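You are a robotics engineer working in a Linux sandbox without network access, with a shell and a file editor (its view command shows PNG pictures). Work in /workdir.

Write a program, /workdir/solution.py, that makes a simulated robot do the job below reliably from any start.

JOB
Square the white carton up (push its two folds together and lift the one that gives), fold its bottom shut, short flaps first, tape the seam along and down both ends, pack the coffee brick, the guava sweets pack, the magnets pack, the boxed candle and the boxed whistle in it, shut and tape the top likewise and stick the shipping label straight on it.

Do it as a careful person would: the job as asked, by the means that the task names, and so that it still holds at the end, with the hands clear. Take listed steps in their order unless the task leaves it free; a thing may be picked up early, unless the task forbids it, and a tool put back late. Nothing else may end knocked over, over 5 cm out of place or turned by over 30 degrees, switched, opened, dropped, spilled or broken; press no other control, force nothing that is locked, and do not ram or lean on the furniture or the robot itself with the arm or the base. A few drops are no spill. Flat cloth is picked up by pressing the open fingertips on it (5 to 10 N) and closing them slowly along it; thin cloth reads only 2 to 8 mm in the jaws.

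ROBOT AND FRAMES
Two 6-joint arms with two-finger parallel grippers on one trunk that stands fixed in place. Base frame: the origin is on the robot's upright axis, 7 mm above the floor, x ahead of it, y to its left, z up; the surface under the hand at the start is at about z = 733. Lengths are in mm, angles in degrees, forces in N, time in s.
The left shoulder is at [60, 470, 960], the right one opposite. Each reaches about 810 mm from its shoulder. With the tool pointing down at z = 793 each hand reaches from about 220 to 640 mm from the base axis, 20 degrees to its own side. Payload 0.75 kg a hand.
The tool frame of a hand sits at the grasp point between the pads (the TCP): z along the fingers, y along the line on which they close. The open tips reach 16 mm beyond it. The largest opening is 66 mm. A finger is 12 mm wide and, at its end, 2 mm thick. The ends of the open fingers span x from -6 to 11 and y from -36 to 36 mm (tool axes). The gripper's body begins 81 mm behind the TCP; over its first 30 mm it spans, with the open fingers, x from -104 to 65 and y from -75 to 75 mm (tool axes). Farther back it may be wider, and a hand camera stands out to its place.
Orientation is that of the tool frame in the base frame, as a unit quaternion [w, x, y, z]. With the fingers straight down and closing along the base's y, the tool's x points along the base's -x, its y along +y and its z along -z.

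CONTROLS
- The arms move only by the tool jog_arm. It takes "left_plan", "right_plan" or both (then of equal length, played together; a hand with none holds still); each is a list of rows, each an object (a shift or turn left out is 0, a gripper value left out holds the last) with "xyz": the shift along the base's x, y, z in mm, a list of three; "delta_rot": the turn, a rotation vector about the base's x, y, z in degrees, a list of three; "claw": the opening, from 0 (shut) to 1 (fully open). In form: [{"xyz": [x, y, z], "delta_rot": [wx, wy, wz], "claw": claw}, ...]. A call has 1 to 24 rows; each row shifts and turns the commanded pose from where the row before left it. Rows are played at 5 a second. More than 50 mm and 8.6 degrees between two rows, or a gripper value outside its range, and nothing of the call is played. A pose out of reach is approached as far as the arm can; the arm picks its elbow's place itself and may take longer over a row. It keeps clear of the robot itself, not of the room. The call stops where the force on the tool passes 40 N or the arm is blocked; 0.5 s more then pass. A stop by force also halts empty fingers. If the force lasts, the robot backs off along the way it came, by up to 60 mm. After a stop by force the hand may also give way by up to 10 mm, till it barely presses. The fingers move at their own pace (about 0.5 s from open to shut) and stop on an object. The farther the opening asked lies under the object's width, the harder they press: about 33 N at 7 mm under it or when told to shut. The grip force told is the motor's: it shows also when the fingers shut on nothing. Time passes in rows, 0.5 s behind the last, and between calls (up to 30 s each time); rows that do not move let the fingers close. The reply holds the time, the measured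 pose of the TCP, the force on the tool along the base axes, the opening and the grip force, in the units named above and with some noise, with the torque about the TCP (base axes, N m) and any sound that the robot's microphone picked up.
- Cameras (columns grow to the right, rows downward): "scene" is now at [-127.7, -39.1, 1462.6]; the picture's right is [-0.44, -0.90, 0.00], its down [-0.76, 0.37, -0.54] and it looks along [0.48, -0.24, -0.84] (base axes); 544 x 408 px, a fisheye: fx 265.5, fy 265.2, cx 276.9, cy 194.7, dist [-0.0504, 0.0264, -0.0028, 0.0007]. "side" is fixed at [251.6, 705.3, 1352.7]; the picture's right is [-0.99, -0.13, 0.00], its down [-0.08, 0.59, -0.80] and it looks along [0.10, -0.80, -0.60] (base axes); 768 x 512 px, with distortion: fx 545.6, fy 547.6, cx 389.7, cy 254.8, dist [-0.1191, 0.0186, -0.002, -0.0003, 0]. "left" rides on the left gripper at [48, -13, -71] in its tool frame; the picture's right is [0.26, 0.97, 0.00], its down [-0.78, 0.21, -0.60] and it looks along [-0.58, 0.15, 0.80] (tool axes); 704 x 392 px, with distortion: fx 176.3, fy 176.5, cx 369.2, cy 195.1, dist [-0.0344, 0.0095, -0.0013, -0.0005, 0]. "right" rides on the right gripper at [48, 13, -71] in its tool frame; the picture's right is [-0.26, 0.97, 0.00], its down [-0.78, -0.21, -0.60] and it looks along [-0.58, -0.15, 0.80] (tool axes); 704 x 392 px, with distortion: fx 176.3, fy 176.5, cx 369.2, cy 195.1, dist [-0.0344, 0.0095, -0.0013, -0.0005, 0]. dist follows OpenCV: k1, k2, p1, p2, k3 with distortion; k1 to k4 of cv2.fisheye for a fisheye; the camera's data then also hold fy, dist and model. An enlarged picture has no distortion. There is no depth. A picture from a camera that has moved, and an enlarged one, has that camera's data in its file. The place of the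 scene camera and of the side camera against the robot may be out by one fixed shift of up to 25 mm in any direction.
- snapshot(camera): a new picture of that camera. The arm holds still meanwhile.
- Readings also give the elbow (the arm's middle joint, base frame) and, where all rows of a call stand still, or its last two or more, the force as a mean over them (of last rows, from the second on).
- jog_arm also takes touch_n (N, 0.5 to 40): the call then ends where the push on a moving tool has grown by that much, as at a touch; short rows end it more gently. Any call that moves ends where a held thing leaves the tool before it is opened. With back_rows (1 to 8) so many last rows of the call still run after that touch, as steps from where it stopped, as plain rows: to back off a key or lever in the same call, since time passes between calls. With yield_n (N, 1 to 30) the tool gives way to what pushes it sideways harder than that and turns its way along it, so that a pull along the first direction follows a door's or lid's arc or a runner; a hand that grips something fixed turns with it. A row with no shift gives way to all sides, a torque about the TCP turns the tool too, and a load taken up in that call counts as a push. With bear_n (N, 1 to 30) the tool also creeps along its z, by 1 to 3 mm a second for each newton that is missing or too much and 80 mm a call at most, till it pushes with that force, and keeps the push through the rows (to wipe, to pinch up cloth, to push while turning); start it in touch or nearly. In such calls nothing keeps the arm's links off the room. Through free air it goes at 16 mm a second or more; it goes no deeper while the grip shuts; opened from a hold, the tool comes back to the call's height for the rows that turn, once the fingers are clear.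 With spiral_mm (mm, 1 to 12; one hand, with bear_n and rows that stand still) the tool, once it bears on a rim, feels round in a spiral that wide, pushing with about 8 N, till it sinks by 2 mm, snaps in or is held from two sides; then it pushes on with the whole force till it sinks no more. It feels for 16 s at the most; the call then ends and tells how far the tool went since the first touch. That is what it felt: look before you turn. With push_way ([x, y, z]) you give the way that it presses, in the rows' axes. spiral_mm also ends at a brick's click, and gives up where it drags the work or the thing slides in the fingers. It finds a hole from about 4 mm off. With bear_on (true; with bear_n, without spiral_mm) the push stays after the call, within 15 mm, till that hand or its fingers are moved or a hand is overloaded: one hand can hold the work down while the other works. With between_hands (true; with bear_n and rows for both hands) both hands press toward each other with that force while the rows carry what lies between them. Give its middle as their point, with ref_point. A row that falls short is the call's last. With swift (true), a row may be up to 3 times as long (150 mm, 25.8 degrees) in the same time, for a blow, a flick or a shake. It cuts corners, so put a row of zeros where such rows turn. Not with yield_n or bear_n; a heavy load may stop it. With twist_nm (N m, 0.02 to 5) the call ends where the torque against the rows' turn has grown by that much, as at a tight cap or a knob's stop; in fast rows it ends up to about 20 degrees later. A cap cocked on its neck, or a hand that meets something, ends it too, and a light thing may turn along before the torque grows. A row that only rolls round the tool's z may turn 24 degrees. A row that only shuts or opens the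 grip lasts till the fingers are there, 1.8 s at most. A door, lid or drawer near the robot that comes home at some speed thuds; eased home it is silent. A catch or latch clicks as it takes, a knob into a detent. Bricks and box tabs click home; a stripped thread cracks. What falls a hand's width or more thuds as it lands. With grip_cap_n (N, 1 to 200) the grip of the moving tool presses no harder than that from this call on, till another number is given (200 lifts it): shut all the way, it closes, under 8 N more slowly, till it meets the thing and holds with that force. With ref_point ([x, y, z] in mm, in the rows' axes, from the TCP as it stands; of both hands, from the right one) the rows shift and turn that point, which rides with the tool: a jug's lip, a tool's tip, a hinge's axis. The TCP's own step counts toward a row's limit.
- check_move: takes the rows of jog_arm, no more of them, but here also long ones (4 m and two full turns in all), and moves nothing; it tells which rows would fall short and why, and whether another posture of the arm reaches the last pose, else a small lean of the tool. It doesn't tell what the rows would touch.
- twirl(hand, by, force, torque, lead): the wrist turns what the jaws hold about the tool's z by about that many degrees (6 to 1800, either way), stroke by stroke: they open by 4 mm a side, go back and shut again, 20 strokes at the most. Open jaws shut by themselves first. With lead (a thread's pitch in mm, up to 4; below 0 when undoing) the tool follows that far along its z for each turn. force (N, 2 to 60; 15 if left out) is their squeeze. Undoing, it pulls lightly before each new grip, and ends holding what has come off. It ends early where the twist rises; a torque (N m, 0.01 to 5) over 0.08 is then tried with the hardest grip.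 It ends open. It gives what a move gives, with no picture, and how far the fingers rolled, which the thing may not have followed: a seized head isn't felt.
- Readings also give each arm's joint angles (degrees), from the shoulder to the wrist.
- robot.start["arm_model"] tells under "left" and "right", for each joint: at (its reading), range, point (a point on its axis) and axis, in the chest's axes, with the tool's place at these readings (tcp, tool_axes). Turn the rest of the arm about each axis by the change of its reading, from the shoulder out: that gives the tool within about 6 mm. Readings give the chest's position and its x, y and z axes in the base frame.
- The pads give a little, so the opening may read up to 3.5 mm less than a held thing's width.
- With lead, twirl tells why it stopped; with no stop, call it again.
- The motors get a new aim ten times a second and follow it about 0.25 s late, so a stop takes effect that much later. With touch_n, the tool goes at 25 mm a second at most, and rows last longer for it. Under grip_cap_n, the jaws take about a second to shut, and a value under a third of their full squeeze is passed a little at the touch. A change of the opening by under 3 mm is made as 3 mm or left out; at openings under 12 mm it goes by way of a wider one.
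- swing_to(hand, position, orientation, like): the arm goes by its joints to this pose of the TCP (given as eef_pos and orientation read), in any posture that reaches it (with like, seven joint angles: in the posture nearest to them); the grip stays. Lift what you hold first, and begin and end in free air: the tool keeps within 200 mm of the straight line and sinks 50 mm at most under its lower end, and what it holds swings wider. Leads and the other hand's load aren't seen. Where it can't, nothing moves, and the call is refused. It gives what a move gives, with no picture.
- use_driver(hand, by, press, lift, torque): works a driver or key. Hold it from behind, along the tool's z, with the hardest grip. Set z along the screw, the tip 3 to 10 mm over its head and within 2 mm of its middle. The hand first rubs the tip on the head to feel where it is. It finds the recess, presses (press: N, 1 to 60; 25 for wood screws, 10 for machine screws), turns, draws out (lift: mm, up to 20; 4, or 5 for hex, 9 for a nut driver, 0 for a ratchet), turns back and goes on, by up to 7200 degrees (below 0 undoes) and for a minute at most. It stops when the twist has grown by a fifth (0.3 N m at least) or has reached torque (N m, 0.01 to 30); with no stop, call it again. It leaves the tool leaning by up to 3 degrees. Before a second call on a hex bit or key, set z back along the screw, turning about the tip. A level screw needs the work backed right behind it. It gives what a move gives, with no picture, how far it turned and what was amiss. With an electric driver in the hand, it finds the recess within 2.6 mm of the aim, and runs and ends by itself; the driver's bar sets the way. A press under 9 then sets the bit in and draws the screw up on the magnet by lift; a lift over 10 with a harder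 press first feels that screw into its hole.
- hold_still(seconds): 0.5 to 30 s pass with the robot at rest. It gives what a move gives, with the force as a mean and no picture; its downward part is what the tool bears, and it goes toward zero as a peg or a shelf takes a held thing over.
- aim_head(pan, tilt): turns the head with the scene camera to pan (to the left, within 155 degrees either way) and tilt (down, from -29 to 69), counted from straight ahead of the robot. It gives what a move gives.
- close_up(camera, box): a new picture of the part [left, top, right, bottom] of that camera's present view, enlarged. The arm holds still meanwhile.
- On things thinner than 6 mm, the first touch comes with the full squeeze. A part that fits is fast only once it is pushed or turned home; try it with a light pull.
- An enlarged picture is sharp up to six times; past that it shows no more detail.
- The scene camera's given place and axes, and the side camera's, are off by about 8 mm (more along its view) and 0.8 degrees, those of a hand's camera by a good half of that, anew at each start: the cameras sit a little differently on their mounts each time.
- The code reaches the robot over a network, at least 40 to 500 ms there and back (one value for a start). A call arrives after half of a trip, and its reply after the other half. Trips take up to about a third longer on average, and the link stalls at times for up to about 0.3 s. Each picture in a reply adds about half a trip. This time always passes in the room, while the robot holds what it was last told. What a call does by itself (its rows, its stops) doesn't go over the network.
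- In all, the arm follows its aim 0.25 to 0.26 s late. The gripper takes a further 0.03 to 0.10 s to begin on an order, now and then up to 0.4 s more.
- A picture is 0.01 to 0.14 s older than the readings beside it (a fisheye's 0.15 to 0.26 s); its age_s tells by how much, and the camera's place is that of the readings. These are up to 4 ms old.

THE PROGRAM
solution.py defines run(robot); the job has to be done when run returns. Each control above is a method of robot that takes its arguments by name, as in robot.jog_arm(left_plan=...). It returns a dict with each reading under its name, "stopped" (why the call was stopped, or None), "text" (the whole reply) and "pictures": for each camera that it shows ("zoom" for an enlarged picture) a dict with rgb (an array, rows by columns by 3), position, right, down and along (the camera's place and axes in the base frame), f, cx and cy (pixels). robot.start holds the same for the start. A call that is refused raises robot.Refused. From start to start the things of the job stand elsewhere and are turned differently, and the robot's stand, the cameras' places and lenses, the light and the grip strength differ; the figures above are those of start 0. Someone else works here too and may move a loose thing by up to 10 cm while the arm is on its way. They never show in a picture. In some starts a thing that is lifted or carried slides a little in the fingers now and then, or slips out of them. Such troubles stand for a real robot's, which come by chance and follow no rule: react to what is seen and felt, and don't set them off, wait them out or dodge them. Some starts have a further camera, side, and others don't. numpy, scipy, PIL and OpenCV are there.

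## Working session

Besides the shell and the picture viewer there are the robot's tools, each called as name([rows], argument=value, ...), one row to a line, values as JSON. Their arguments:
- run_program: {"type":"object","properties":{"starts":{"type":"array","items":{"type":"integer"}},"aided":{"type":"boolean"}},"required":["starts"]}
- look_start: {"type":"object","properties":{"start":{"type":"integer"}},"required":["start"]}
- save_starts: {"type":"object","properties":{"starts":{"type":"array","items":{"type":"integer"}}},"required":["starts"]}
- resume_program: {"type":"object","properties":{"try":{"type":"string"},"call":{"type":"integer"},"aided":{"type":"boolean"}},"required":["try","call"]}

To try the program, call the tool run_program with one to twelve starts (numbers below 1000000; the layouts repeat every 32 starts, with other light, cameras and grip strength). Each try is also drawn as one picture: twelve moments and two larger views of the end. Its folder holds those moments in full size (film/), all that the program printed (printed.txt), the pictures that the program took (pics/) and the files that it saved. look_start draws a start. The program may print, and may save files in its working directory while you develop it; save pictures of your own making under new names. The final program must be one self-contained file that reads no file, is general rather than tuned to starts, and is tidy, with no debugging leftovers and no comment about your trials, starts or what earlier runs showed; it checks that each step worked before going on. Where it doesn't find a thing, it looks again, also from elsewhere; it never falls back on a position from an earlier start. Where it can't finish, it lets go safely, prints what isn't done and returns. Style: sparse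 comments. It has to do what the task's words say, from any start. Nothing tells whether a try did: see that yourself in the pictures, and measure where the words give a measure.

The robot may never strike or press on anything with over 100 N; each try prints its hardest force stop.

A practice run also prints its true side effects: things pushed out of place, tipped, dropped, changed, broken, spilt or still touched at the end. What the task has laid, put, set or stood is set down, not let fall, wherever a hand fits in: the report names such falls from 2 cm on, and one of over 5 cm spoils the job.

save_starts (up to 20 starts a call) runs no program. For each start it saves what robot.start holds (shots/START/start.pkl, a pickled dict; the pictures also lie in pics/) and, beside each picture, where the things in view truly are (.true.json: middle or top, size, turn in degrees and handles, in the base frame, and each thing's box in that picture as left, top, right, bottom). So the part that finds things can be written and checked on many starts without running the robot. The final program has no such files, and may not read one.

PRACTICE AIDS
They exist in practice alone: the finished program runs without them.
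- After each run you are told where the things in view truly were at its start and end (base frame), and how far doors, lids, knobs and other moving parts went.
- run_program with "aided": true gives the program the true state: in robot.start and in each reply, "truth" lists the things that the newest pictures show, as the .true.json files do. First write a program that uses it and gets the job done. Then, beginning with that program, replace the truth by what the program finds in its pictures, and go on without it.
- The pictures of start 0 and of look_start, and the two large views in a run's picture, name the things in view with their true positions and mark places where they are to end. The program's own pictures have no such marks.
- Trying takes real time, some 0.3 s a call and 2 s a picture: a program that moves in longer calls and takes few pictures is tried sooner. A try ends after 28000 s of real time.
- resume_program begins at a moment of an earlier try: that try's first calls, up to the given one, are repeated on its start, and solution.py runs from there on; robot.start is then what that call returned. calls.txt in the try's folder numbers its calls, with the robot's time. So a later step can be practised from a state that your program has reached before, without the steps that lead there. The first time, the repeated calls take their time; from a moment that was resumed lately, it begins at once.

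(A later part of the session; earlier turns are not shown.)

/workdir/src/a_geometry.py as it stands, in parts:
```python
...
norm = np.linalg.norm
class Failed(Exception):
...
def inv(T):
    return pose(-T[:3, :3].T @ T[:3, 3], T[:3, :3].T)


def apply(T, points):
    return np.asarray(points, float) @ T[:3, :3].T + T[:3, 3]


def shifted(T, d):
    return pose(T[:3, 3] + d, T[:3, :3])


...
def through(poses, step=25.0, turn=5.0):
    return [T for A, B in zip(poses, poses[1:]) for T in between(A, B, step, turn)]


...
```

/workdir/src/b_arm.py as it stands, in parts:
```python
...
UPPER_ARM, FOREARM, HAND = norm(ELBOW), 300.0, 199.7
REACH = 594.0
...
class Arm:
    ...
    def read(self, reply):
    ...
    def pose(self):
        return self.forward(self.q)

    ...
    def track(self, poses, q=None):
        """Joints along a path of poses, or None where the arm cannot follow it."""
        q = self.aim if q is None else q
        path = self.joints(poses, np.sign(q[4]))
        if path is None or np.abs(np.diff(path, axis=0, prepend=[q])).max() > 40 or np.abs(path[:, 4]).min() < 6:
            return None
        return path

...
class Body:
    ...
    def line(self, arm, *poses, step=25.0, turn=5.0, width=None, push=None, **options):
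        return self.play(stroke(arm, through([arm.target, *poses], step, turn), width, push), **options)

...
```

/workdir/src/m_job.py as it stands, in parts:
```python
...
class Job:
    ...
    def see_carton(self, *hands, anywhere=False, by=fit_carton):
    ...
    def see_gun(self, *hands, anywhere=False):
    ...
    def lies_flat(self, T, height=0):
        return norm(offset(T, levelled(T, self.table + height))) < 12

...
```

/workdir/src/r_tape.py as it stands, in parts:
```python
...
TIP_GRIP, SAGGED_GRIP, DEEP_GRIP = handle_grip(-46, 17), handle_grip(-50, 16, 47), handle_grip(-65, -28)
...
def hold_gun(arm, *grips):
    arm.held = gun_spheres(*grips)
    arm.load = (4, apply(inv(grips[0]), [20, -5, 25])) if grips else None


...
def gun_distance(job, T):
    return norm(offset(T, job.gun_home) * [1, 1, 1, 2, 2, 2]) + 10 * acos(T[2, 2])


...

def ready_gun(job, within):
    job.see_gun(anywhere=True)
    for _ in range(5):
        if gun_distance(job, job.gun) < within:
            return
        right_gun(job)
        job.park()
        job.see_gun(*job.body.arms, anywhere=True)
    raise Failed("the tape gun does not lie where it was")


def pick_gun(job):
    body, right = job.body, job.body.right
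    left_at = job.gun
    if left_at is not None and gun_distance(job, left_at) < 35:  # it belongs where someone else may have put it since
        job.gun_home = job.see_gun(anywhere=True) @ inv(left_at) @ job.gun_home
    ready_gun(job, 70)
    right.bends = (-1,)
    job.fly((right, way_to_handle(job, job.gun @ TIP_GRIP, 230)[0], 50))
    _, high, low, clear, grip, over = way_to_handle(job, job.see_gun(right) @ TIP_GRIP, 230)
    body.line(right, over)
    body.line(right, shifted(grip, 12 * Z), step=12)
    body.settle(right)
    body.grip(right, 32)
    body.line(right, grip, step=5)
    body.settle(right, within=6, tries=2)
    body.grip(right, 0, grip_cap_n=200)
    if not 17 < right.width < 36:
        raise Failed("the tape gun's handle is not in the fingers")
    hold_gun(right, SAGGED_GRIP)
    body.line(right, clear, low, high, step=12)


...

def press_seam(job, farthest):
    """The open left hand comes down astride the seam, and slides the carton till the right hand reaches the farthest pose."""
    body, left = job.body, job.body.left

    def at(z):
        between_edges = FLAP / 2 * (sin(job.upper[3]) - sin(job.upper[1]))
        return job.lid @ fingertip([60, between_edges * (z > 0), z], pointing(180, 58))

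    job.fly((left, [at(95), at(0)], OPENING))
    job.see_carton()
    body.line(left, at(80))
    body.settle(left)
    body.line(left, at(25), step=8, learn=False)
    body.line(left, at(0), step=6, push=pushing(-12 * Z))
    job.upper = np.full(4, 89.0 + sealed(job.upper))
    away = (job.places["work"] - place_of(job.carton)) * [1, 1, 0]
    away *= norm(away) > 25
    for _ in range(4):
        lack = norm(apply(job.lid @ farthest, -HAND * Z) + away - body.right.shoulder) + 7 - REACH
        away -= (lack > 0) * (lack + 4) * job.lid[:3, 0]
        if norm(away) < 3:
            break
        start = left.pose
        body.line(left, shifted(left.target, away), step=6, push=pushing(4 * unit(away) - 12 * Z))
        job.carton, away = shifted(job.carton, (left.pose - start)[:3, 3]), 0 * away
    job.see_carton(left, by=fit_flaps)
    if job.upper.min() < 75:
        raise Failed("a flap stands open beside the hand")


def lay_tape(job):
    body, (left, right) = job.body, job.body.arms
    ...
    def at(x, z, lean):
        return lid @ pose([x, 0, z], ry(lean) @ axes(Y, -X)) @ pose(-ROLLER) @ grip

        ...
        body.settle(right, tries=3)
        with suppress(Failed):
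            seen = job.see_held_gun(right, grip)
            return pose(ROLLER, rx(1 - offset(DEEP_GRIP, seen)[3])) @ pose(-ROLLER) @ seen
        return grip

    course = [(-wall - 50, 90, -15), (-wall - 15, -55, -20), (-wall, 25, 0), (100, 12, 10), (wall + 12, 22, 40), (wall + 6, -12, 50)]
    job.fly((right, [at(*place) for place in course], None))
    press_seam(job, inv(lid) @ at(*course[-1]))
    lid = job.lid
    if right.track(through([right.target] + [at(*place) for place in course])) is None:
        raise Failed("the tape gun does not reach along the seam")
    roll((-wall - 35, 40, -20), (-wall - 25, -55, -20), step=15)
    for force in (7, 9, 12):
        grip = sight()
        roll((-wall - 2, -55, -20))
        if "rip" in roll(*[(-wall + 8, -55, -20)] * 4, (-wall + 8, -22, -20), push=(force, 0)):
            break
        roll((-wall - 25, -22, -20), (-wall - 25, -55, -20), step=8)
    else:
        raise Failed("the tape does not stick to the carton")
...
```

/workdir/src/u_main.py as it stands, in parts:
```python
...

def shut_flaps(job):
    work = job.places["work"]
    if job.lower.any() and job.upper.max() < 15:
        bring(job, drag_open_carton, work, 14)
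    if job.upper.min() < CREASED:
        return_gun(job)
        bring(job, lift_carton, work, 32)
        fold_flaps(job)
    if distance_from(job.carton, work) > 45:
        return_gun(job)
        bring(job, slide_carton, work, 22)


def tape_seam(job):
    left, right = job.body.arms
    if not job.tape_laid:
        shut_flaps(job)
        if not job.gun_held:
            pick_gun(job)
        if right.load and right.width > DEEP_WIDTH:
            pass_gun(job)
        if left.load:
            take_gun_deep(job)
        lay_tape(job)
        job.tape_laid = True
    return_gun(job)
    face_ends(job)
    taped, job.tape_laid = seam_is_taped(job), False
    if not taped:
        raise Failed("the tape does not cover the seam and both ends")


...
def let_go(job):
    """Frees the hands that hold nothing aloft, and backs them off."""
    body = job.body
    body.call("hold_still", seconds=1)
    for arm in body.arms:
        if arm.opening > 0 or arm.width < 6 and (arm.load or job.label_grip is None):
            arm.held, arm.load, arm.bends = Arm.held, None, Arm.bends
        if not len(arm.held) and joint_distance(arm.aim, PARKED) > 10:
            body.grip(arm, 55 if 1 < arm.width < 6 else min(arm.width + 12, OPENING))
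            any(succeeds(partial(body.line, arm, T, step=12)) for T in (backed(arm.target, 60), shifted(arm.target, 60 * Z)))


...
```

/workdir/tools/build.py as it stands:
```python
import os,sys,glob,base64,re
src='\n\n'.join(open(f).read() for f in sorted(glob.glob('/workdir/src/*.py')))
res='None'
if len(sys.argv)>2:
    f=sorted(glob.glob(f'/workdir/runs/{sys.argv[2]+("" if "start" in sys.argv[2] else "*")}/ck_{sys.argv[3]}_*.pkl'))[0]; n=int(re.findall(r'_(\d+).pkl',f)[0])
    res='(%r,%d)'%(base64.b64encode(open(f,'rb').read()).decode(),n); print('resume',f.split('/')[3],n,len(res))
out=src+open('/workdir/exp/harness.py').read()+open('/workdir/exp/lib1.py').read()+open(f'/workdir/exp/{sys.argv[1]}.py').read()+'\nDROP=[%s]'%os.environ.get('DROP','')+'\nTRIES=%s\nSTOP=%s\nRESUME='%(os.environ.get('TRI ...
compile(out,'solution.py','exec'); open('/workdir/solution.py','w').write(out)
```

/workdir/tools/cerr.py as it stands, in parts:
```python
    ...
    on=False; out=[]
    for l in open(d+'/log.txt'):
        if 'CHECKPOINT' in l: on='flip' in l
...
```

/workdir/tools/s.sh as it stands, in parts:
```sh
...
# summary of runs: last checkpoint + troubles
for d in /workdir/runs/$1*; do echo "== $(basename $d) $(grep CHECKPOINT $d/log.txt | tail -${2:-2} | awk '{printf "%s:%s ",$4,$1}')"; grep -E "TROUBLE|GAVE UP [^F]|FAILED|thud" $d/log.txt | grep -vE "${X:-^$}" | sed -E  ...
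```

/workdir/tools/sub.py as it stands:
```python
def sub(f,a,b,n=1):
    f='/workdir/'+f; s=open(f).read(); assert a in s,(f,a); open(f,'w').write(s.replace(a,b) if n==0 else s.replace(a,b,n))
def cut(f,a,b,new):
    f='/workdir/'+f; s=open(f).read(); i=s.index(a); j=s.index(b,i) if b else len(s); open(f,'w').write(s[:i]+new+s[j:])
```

```bash
cd /workdir && cat > /tmp/ed.py <<'EOF'
exec(open('tools/sub.py').read())
f='src/r_tape.py'
sub(f,'''def press_seam(job, farthest):
    """The open left hand comes down astride the seam, and slides the carton till the right hand reaches the farthest pose."""
    body, left = job.body, job.body.left

''','''def press_seam(job, course):
    """The open left hand comes down astride the seam, and slides the carton till the right hand can follow a course over its lid."""
    body, (left, right) = job.body, job.body.arms

    def in_reach(away, margin=7):
        return right.track(through([right.target] + [shifted(job.lid, away) @ shifted(T, margin * X) for T in course])) is not None

''')
sub(f,'''        lack = norm(apply(job.lid @ farthest, -HAND * Z) + away - body.right.shoulder) + 7 - REACH
        away -= (lack > 0) * (lack + 4) * job.lid[:3, 0]
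''','''        away = next(filter(in_reach, [away - by * job.lid[:3, 0] for by in range(0, 90, 8)]), away)
''')
sub(f,'''        raise Failed("a flap stands open beside the hand")
''','''        raise Failed("a flap stands open beside the hand")
    if not in_reach(0, margin=0):
        raise Failed("the tape gun does not reach along the seam")
''')
sub(f,'''    press_seam(job, inv(lid) @ at(*course[-1]))
    lid = job.lid
    if right.track(through([right.target] + [at(*place) for place in course])) is None:
        raise Failed("the tape gun does not reach along the seam")
''','''    press_seam(job, [inv(lid) @ at(*place) for place in course])
    lid = job.lid
''')
sub(f,'''        job.see_gun(*job.body.arms, anywhere=True)
    raise''','''        job.see_gun(*job.body.arms, anywhere=True)
        job.see_carton(anywhere=True)
    raise''')
sub(f,'''def pick_gun(job):
    body, right = job.body, job.body.right
    left_at = job.gun
    if left_at is not None and gun_distance(job, left_at) < 35:  # it belongs where someone else may have put it since
        job.gun_home = job.see_gun(anywhere=True) @ inv(left_at) @ job.gun_home
    ready_gun(job, 70)
''','''def pick_gun(job):
    body, right = job.body, job.body.right
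''')
sub(f,'''def ready_gun(job, within):
    job.see_gun(anywhere=True)
''','''def ready_gun(job, within):
    left_at, now = job.gun, job.see_gun(anywhere=True)
    if left_at is not None and gun_distance(job, left_at) < 35:  # it belongs where someone else may have put it since
        job.gun_home = now @ inv(left_at) @ job.gun_home
''')
f='src/u_main.py'
sub(f,'''        shut_flaps(job)
        if not job.gun_held:
''','''        if not job.gun_held:
            ready_gun(job, 70)
        shut_flaps(job)
        if not job.gun_held:
''')
EOF
python3 /tmp/ed.py; grep -n "ready_gun\|gun_home" src/*.py
```

```text
src/m_job.py:9:        self.top = self.carton = self.gun = self.gun_home = self.label = self.label_grip = self.carried = None
src/m_job.py:219:        self.gun_home = self.gun
src/r_tape.py:44:    return norm(offset(T, job.gun_home) * [1, 1, 1, 2, 2, 2]) + 10 * acos(T[2, 2])
src/r_tape.py:50:    spots = [job.gun_home[:2, 3], job.gun[:2, 3], *itertools.product(range(360, 600, 70), range(-500, 100, 90))]
src/r_tape.py:51:    turns = [job.gun_home[:3, :3] @ rz(turn) @ rx(roll) for turn in range(0, 360, 45) for roll in (0, 30, -30, 90, -90)]
src/r_tape.py:83:    log("plan gun", arm.name, hold, ii(offset(job.gun_home, job.gun)), ii(offset(job.gun_home, rest)))
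src/r_tape.py:106:def ready_gun(job, within):
src/r_tape.py:109:        job.gun_home = now @ inv(left_at) @ job.gun_home
src/r_tape.py:288:    grip = job.gun_home @ DEEP_GRIP
src/r_tape.py:294:    job.gun = job.gun_home
src/u_main.py:38:            ready_gun(job, 70)
src/u_main.py:80:    ready_gun(job, 35)
```

```bash
cd /workdir && cat > /tmp/ed.py <<'EOF'
exec(open('tools/sub.py').read())
f='src/r_tape.py'
sub(f,'''    if left_at is not None and gun_distance(job, left_at) < 35:  # it belongs where someone else may have put it since
        job.gun_home = now @ inv(left_at) @ job.gun_home
''','''    if left_at is not None and gun_distance(job, left_at) < 35 and job.lies_flat(now):
        job.gun_home = now @ inv(left_at) @ job.gun_home  # it belongs where someone else may have put it since
''')
sub(f,'''    hold_gun(right, SAGGED_GRIP)
    body.line(right, clear, low, high, step=12)''','''    hold_gun(right, SAGGED_GRIP)
    job.gun = None
    body.line(right, clear, low, high, step=12)''')
f='src/u_main.py'
sub(f,"(arm.load or job.label_grip is None)","(job.label_grip is None or job.label_laid)")
EOF
python3 /tmp/ed.py; grep -n "job.gun\b\|self.gun\b" src/*.py; cat src/s_pack.py; (time python3 tools/dryall.py) 2>&1 | tail -45
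```

```text
src/m_job.py:9:        self.top = self.carton = self.gun = self.gun_home = self.label = self.label_grip = self.carried = None
src/m_job.py:31:        if self.gun is not None and not self.gun_held and "tape gun" not in without:
src/m_job.py:32:            boxes += [(self.gun @ pose(middle), vec(*size)) for middle, size in GUN_BOXES]
src/m_job.py:142:        self.gun, = self.seek("tape gun", GUN_SPAN, refine, self.gun, anywhere and guesses, hands, GUN_SOLIDS)
src/m_job.py:143:        return self.gun
src/m_job.py:219:        self.gun_home = self.gun
src/r_tape.py:50:    spots = [job.gun_home[:2, 3], job.gun[:2, 3], *itertools.product(range(360, 600, 70), range(-500, 100, 90))]
src/r_tape.py:56:        if (free or T is rests[0]) and gun_distance(job, T) < 0.8 * gun_distance(job, job.gun):
src/r_tape.py:73:        roll_box = job.gun @ pose(GUN_BOXES[1][0]), vec(*GUN_BOXES[1][1])
src/r_tape.py:75:                        for score, hold, q in ranked(arm, partial(way, job.gun), choices, boxes + [roll_box], 56) if score > -3), key=lambda lift: lift[0])
src/r_tape.py:83:    log("plan gun", arm.name, hold, ii(offset(job.gun_home, job.gun)), ii(offset(job.gun_home, rest)))
src/r_tape.py:93:    T, job.gun = grip(*hold[:4]), None
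src/r_tape.py:102:    arm.held, job.gun = Arm.held, rest
src/r_tape.py:107:    left_at, now = job.gun, job.see_gun(anywhere=True)
src/r_tape.py:111:        if gun_distance(job, job.gun) < within:
src/r_tape.py:123:    job.fly((right, way_to_handle(job, job.gun @ TIP_GRIP, 230)[0], 50))
src/r_tape.py:135:    job.gun = None
src/r_tape.py:295:    job.gun = job.gun_home
# ---------------------------------------------------------------- packing

SLOTS = {"coffee brick": (57, -37, 0), "guava sweets pack": (-55, -37, 0), "boxed candle": (55, 40, 0),
         "boxed whistle": (-40, 40, 0), "magnets pack": (55, -37, 36)}
GENTLE_GRIP = 12


def thing_grip(size, turn, pitch, along=0, askew=0, lean=0):
    """The tool in a thing's frame. Fingers that come askew or leaning turn the thing as they close."""
    height = TIP * cos(pitch) + 8 * abs(sin(pitch)) + max(size[2] - 20, 7, 33 * abs(sin(lean)) + 2)
    return pose([along * size[0], 0, height - size[2] / 2], rz(turn + askew) @ rx(lean) @ ry(pitch) @ DOWN)


def hold_thing(arm, grip, size):
    centres = [(x * (size[0] - size[1]) / 2, 0, 0) for x in (-1, 0, 1)]
    arm.held = np.c_[apply(inv(grip), centres), [norm(size[1:]) / 2] * 3]


def slot_pose(name, size, turn, lean):
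    """A thing in the carton's frame, tipped toward the middle on its inner edge so that the hand fits in."""
    row = np.sign(SLOTS[name][1])
    edge = SLOTS[name] + vec(0, -row * size[1] / 2, 1.5 * BOARD - HALF_HEIGHT + 1)
    return pose(edge, rx(row * lean)) @ pose(size * [0, row, 1] / 2, rz(turn))


def ways_to_grip(job, arm, place, size, boxes, *choices):
    """With some reach to spare, and without the grips that have just missed."""
    def way(*hold):
        T = place @ thing_grip(size, *hold)
        return from_above(T, 70) + [shifted(T, 5 * unit((T[:3, 3] - arm.shoulder) * [1, 1, 0]))]

    return [w for w in ranked(arm, way, choices, boxes, OPENING, touching=job.furniture()[:1]) if (arm, w[1]) not in job.missed]


def ways_to_lift(job, thing, arms, boxes):
    """Lists of (arm, grip, joints over the thing), from plain grips to those for a thing at the end of the reach."""
    place, size = thing
    turns = range(0, 360, 90 if size[0] < OPENING - 5 else 180)

    def fits(arm, hold):
        q = arm.postures(place @ thing_grip(size, *hold))[0]
        return not any(hold[3:]) or gaps(*arm_spheres(arm, q, OPENING), [(place, size)]).min() > -2

    def cost(score, hold):
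        return np.abs(hold[1:]) @ [1 / 15, 15, 1 / 6, 1 / 4] - min(score, 8)

    for choices in (((0, 180), range(-60, 61, 15), (0, -0.2, 0.2), [0], [0]),
                    (turns, range(-60, 61, 15), (0, -0.2, 0.2), (0, -12, 12, -24, 24), (0, -6, 6, -11, 11))):
        ways = []
        for arm in arms:
            found = ways_to_grip(job, arm, place, size, boxes, *choices)
            found = sorted((w for w in found if w[0] > -3 and fits(arm, w[1])), key=lambda w: cost(*w[:2]))
            ways += [(arm, hold, q) for _, hold, q in found[:4]]
        yield ways


def ways_into_carton(job, name, C):
    """For each arm and pitch of the grip with which a thing goes into its slot: the score and how it lies there."""
    size, boxes = job.things[name][1], carton_boxes(C)
    walls = [job.platform] + boxes[::3] + boxes[1::3]
    ways = {}
    for arm, pitch in itertools.product(job.body.arms, range(-30, 31, 10)):
        def way(*lie):
            return from_above(C @ slot_pose(name, size, *lie) @ thing_grip(size, 0, pitch), 200 - SLOTS[name][2])
        found = ranked(arm, way, [(0, 180), (16, 19)], walls, size[1] + 8)
        if found and found[0][0] > -9:
            ways[arm, pitch] = found[0]
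    return ways


def packing_plan(job, name, place, ways, boxes):
    """Score, arm, grip, joints over the thing and lie in the slot, for a thing that lies at this place."""
    plans = [(min(score - 6, fit) + 0.2 * fit, arm, grip, q, ((lie[0] + grip[0]) % 360, lie[1]))
             for (arm, pitch), (fit, lie, there) in ways.items()
             for score, grip, q in ways_to_grip(job, arm, place, job.things[name][1], boxes, (0, 180), [pitch])
             if score > 0 and q[4] * there[4] > 0]
    return max(plans, key=lambda plan: plan[0], default=None)


def pick(job, name, arm, hold, q):
    body = job.body
    job.park(body.other(arm))
    job.fly((arm, q, OPENING))
    place, size = job.see_thing(name, arm)
    grip = thing_grip(size, *hold)
    job.missed.append((arm, hold))
    body.line(arm, shifted(place @ grip, size[2] * Z), step=15)
    body.settle(arm)
    body.line(arm, place @ grip, step=8)
    body.settle(arm, within=6, tries=2)
    body.grip(arm, 0, grip_cap_n=GENTLE_GRIP)
    log("picked", name, arm.width, err(arm))
    if not -9 < arm.width - size[0 if hold[0] % 180 else 1] < 4 + 10 * any(hold[3:]):
        raise Failed(f"the {name} is not in the fingers")
    grip = thing_grip(size, *hold[:3])
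    hold_thing(arm, grip, size)
    job.carried, job.missed = (name, arm, grip), []
    body.line(arm, shifted(arm.target, 70 * Z), step=15)
    return grip


def put(job, name, arm, grip, place, height):
    body, size = job.body, job.things[name][1]
    job.fly((arm, from_above(place @ grip, height), None), without=[name])
    body.settle(arm, within=2.5)
    grip = job.see_held(name, arm, grip)
    body.line(arm, *from_above(shifted(place @ grip, 25 * Z), height - 25), step=15)
    body.line(arm, place @ grip, step=5, learn=False)
    body.grip(arm, arm.width + 9)
    arm.held, job.carried = Arm.held, None
    job.things[name] = place, size
    body.line(arm, shifted(place @ grip, height * Z), step=15)
    trace_thing(job, name, place, arm)


def free_spots(job, name, xs, ys, z, keep_free):
    """Poses for a thing outside these boxes, with room for fingers beside it and beside the others; the handiest first."""
    size = job.things[name][1]
    solid = job.room("carton", name)[2:]
    keep_free = keep_free + [(T, s + [0, 44, 0]) for other, (T, s) in job.things.items() if other != name]
    grid = list(itertools.product(np.linspace(-0.5, 0.5, 5), np.linspace(-0.5, 0.5, 5), [0]))
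    poses = np.array([pose([x, y, z + size[2] / 2], rz(turn)) for x, y, turn in itertools.product(xs, ys, range(-90, 90, 15))])

    def spread(extent):
        return (extent * grid) @ poses[:, :3, :3].swapaxes(1, 2) + poses[:, None, :3, 3]

    foot, fingers = spread(size + 12), spread(vec(40, size[1] + 50, 0))
    room = np.min([gaps(foot, 0, solid + keep_free), gaps(fingers, 0, solid), job.inland(foot) - 6], (0, 2))
    outward = poses[:, :3, 3] - job.body.left.shoulder
    scores = np.minimum(room, 12) - np.abs(wrap(heading(poses[:, :3, 0].T) - heading(outward.T), 180)) / 30 - norm(outward[:, :2] - [270, -50], axis=1) / 25
    return [poses[k] for k in np.argsort(-scores) if room[k] > 0]


def drag_thing(job, name):
    """Slides a thing that the fingers cannot get around to where they can: they press on it, or rake it from behind."""
    place, size = job.things[name]
    boxes = job.room(name)[1:]

    def raking(*tilts):
        return np.abs(tilts).max() > 10

    def way(by, turn, pitch, lean):
        first = last = apply(place, size * Z / 2)
        if raking(pitch, lean):
            last = first - 12 * Z - unit(by) * (np.abs(unit(by) @ place[:3, :3]) @ size / 2 + 10)
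            first = last - unit(by) * (8 + pitch / 3.5)
        start, end = [fingertip(tip, rz(heading(by)) @ rx(lean) @ ry(pitch / k) @ rz(turn) @ DOWN)
                      for tip, k in ((first, 1), (last + by, 1 + raking(pitch, lean)))]
        return from_above(start, 50) + from_above(end, 50)[::-1]

    def plans():
        for heads, *choices in (range(0, 360, 30), (0, -10, 10), (0, -5, 5)), (range(0, 360, 90), (0, 12, 24, 33, 42, 50), range(-48, 49, 12)):
            shifts = [rz(heading(place[:3, 1]) + head) @ X * length for length in (50, 80, 110) for head in heads]
            for by in sorted(shifts, key=lambda by: norm(place[:2, 3] + by[:2] - [380, place[1, 3]]) + norm(by) / 2):
                if min(distance_between((shifted(place, by * k), size), boxes) for k in (0.5, 1)) > 5:
                    for arm in job.body.arms:
                        ways = [w for w in ranked(arm, way, [[by], (0, 180), *choices], boxes, 30) if w[0] > -3]
                        if ways and next(ways_to_lift(job, (shifted(place, by), size), job.body.arms, boxes)):
                            yield arm, *max(ways, key=lambda w: min(w[0], 9) - norm(w[1][2:]) / 10)[1:]

    for arm, choice, q in plans():
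        log("plan drag", name[:9], arm.name, ii(place[:2, 3]), choice)
        job.park(job.body.other(arm))
        job.fly((arm, q, 30))
        job.body.settle(arm)
        if norm(offset(place, job.see_thing(name, arm)[0])) > 8:
            return True
        if raking(*choice[2:]):
            job.body.line(arm, *way(*choice)[1:], step=6, learn=False)
        else:
            press_and_slide(job.body, {arm: way(*choice)}, 6)
        job.things[name], job.missed = (shifted(place, choice[0]), size), []
        job.see_thing(name, arm, anywhere=True)
        return True
    return False


def move_aside(job, name, C, ways, keep_free):
    """Sets a thing down outside these boxes: where it can be packed from, or else where the left hand gets it."""
    place, size = job.things[name]
    boxes = job.room(name)[1:]
    if not any(ways_to_lift(job, (place, size), job.body.arms, boxes)):
        return drag_thing(job, name)

    def nearer(T):
        return np.diff(norm([T[:3, 3], place[:3, 3]] - job.body.left.shoulder, axis=1)) > 40

    later = job.room("carton", name)[1:] + carton_boxes(C)
    carton = [(T, s + 20) for T, s in carton_boxes(job.carton, job.upper, job.lower, job.skew)]
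    on_table = free_spots(job, name, range(250, 620, 15), range(-200, 560, 15), job.table, keep_free + carton)
    ready = (T for T in on_table[::len(on_table) // 150 + 1] if packing_plan(job, name, T, ways, later))
    handy = [T for T in on_table[:60:5] if nearer(T) or distance_between((place, size), keep_free + carton) < 0]
    between_hands = partial(free_spots, job, name, range(250, 400, 30), range(-75, 91, 30))
    relays = between_hands(job.table, carton)
    if job.skew > 75:
        relays += [T for T in between_hands(job.table + 12, []) if job.on_flat_carton(T, 45)]
    spots = [*itertools.islice(ready, 12), *handy, *filter(nearer, relays[::len(relays) // 25 + 1])]
    goals = [T @ pose(R=rz(turn)) for T in spots if norm((T - place)[:3, 3]) > 20 for turn in (0, 180)]
    for lifts in ways_to_lift(job, (place, size), job.body.arms, boxes):
        for T, (arm, hold, q) in itertools.product(goals, lifts):
            if any(score > 0 and q[4] * there[4] > 0 for score, _, there in ways_to_grip(job, arm, T, size, boxes, *[[c] for c in hold[:3]])):
                log("plan aside", name[:9], arm.name, hold, ii(place[:2, 3]), ii(T[:2, 3]))
                put(job, name, arm, pick(job, name, arm, hold, q), T, 70)
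                job.see_thing(name, arm, anywhere=True)
                return True
    return False


def make_room(job):
    """Moves the things that lie in the way of the work, or that could not be got at later."""
    C, W = [carton_pose(x, y, job.table + UPRIGHT, head) for x, y, head in (job.places["packing"], job.places["work"])]
    area = squaring_area(job, job.places["squaring"])
    area += [patch(job, job.places["work"], 300, 230), patch(job, job.places["packing"], 310, 290, (0, -10))]
    ways = {name: ways_into_carton(job, name, C) for name in SLOTS}

    def misplaced(name):
        thing, others = job.things[name], job.room("carton", name)[1:]
        return distance_between(thing, area) < 0 or not (
            any(ways_to_lift(job, thing, [job.body.left], others + carton_boxes(C)))
            or any(packing_plan(job, name, thing[0], ways_into_carton(job, name, T), others + carton_boxes(T)) for T in (C, W)))

    for _ in range(12):
        names = sorted(SLOTS, key=lambda name: norm(job.things[name][0][:3, 3] - job.carton[:3, 3]))
        if not any(misplaced(name) and move_aside(job, name, C, ways[name], area) for name in names):
            break
    log("plan left", [n for n in SLOTS if misplaced(n)])


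def pack_one(job):
    """Packs the next thing that a hand can take to its slot, or else moves one to where it can."""
    names = [name for name in SLOTS if name in job.things and (not SLOTS[name][2] or "coffee brick" in job.packed)]
    ways = {name: ways_into_carton(job, name, job.carton) for name in names}
    for name in names:
        place, size = job.things[name]
        plan = packing_plan(job, name, place, ways[name], job.room(name)[1:])
        if plan:
            score, arm, hold, q, lie = plan
            log("plan", name[:9], arm.name[0], hold, round(score))
            grip = pick(job, name, arm, hold, q)
            put(job, name, arm, grip, job.see_carton() @ slot_pose(name, size, *lie), 200 - SLOTS[name][2])
            job.packed[name] = job.things.pop(name)
            return True
    return any(move_aside(job, name, job.carton, ways[name], []) for name in names)
0: 467c room+3 pack+1
1: 463c room+1 pack+2
2: 494c room+5
3: 436c room+2
4: 416c
5: 428c pack+1
6: 482c room+5
7: 469c room+2 pack+2
8: 514c room+6 pack+1
9: 485c room+5
10: 471c room+4
11: 486c room+5
12: 496c room+5 pack+1
13: 466c room+2 pack+1
14: 467c room+3 pack+1
15: 459c room+3
16: 482c room+4 pack+1
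17: 435c room+1 pack+1
18: 460c room+2 pack+1
19: 417c
20: 426c pack+1
21: 435c pack+1
22: 451c room+2 pack+1
23: 428c room+1 ['guava sweets pack']
24: 479c room+4 pack+1
25: 426c pack+1
26: 431c room+1
27: 444c room+2 pack+1
28: 524c room+4 pack+3 pack 19s ['boxed candle']
29: 420c
30: 462c room+2 pack+1
31: 461c room+3

real	4m49.069s
user	8m29.645s
sys	0m2.109s
```

```bash
cd /workdir && python3 - <<'EOF'
exec(open('tools/sub.py').read())
sub('src/r_tape.py','''    job.gun = None
    body.line(right, clear''','''    body.line(right, clear''')
EOF
grep -E "TROUBLE|FAILED|GAVE" runs/*/log.txt | grep -iE "slip|left the|leaves|lost|no longer" | sed -E 's/runs\///; s/\/log.txt//; s/a move was stopped: //; s/; the commanded pose is now the measured one//; s/\(the readings are from after the stop\)//; s/:[0-9]+>/>/g' | cut -c1-200 | head -40; grep -l "CHECKPOINT pack" runs/*/log.txt | sed -E 's/.*start([0-9]+).*/\1/' | sort -un | wc -l
```

```text
090_start40:131 t240 TROUBLE stopped in row 6 (left hand): the held thing left the tool make_room>move_aside>pick>line:370
090_start40:372 t706 TROUBLE stopped in row 22 (right hand): the held thing left the tool tape_seam>lay_tape>fly>travel:805
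090_start47:332 t648 TROUBLE stopped in row 17 (right hand): the held thing left the tool tape_seam>return_gun>line:370
091_start33:53 t122 TROUBLE stopped in row 14 (left hand): the held thing left the tool make_room>move_aside>put>fly>travel:819
091_start33:213 t484 TROUBLE stopped in row 12 (right hand): the held thing left the tool tape_seam>lay_tape>roll>line:379
092_start64:87 t176 TROUBLE the carton's fold slipped off the finger open_carton>square_up:1493
092_start64:116 t222 TROUBLE the carton's fold slipped off the finger open_carton>square_up:1493
092_start65:664 t1269 TROUBLE a move was stopped in row 6 (right hand): the held thing left the tool tape_seam>lay_tape>roll>line>move:324
092_start68:276 t584 TROUBLE a move was stopped in row 5 (left hand): the held thing left the tool fill>pack_one>pick>line>move:324
092_start75:82 t150 TROUBLE a move was stopped in row 5 (left hand): the held thing left the tool make_room>move_aside>pick>line>move:324
093_start77:526 t1165 TROUBLE a move was stopped in row 4 (left hand): the held thing left the tool fill>pack_one>put>fly>travel>move:324
093_start80:413 t926 TROUBLE a move was stopped in row 6 (left hand): the held thing left the tool fill>pack_one>pick>line>move:324
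094_start78:53 t98 TROUBLE a move was stopped in row 6 (left hand): the held thing left the tool make_room>move_aside>pick>line>move:324
094_start78:441 t878 TROUBLE a move was stopped in row 20 (left hand): the held thing left the tool fill>pack_one>move_aside>put>fly>travel>move:324
094_start87:330 t680 TROUBLE a move was stopped in row 6 (left hand): the held thing left the tool fill>pack_one>pick>line>move:324
24
```

```bash
cd /workdir; TRIES=5 python3 tools/build.py full
```

```text
(no output)
```

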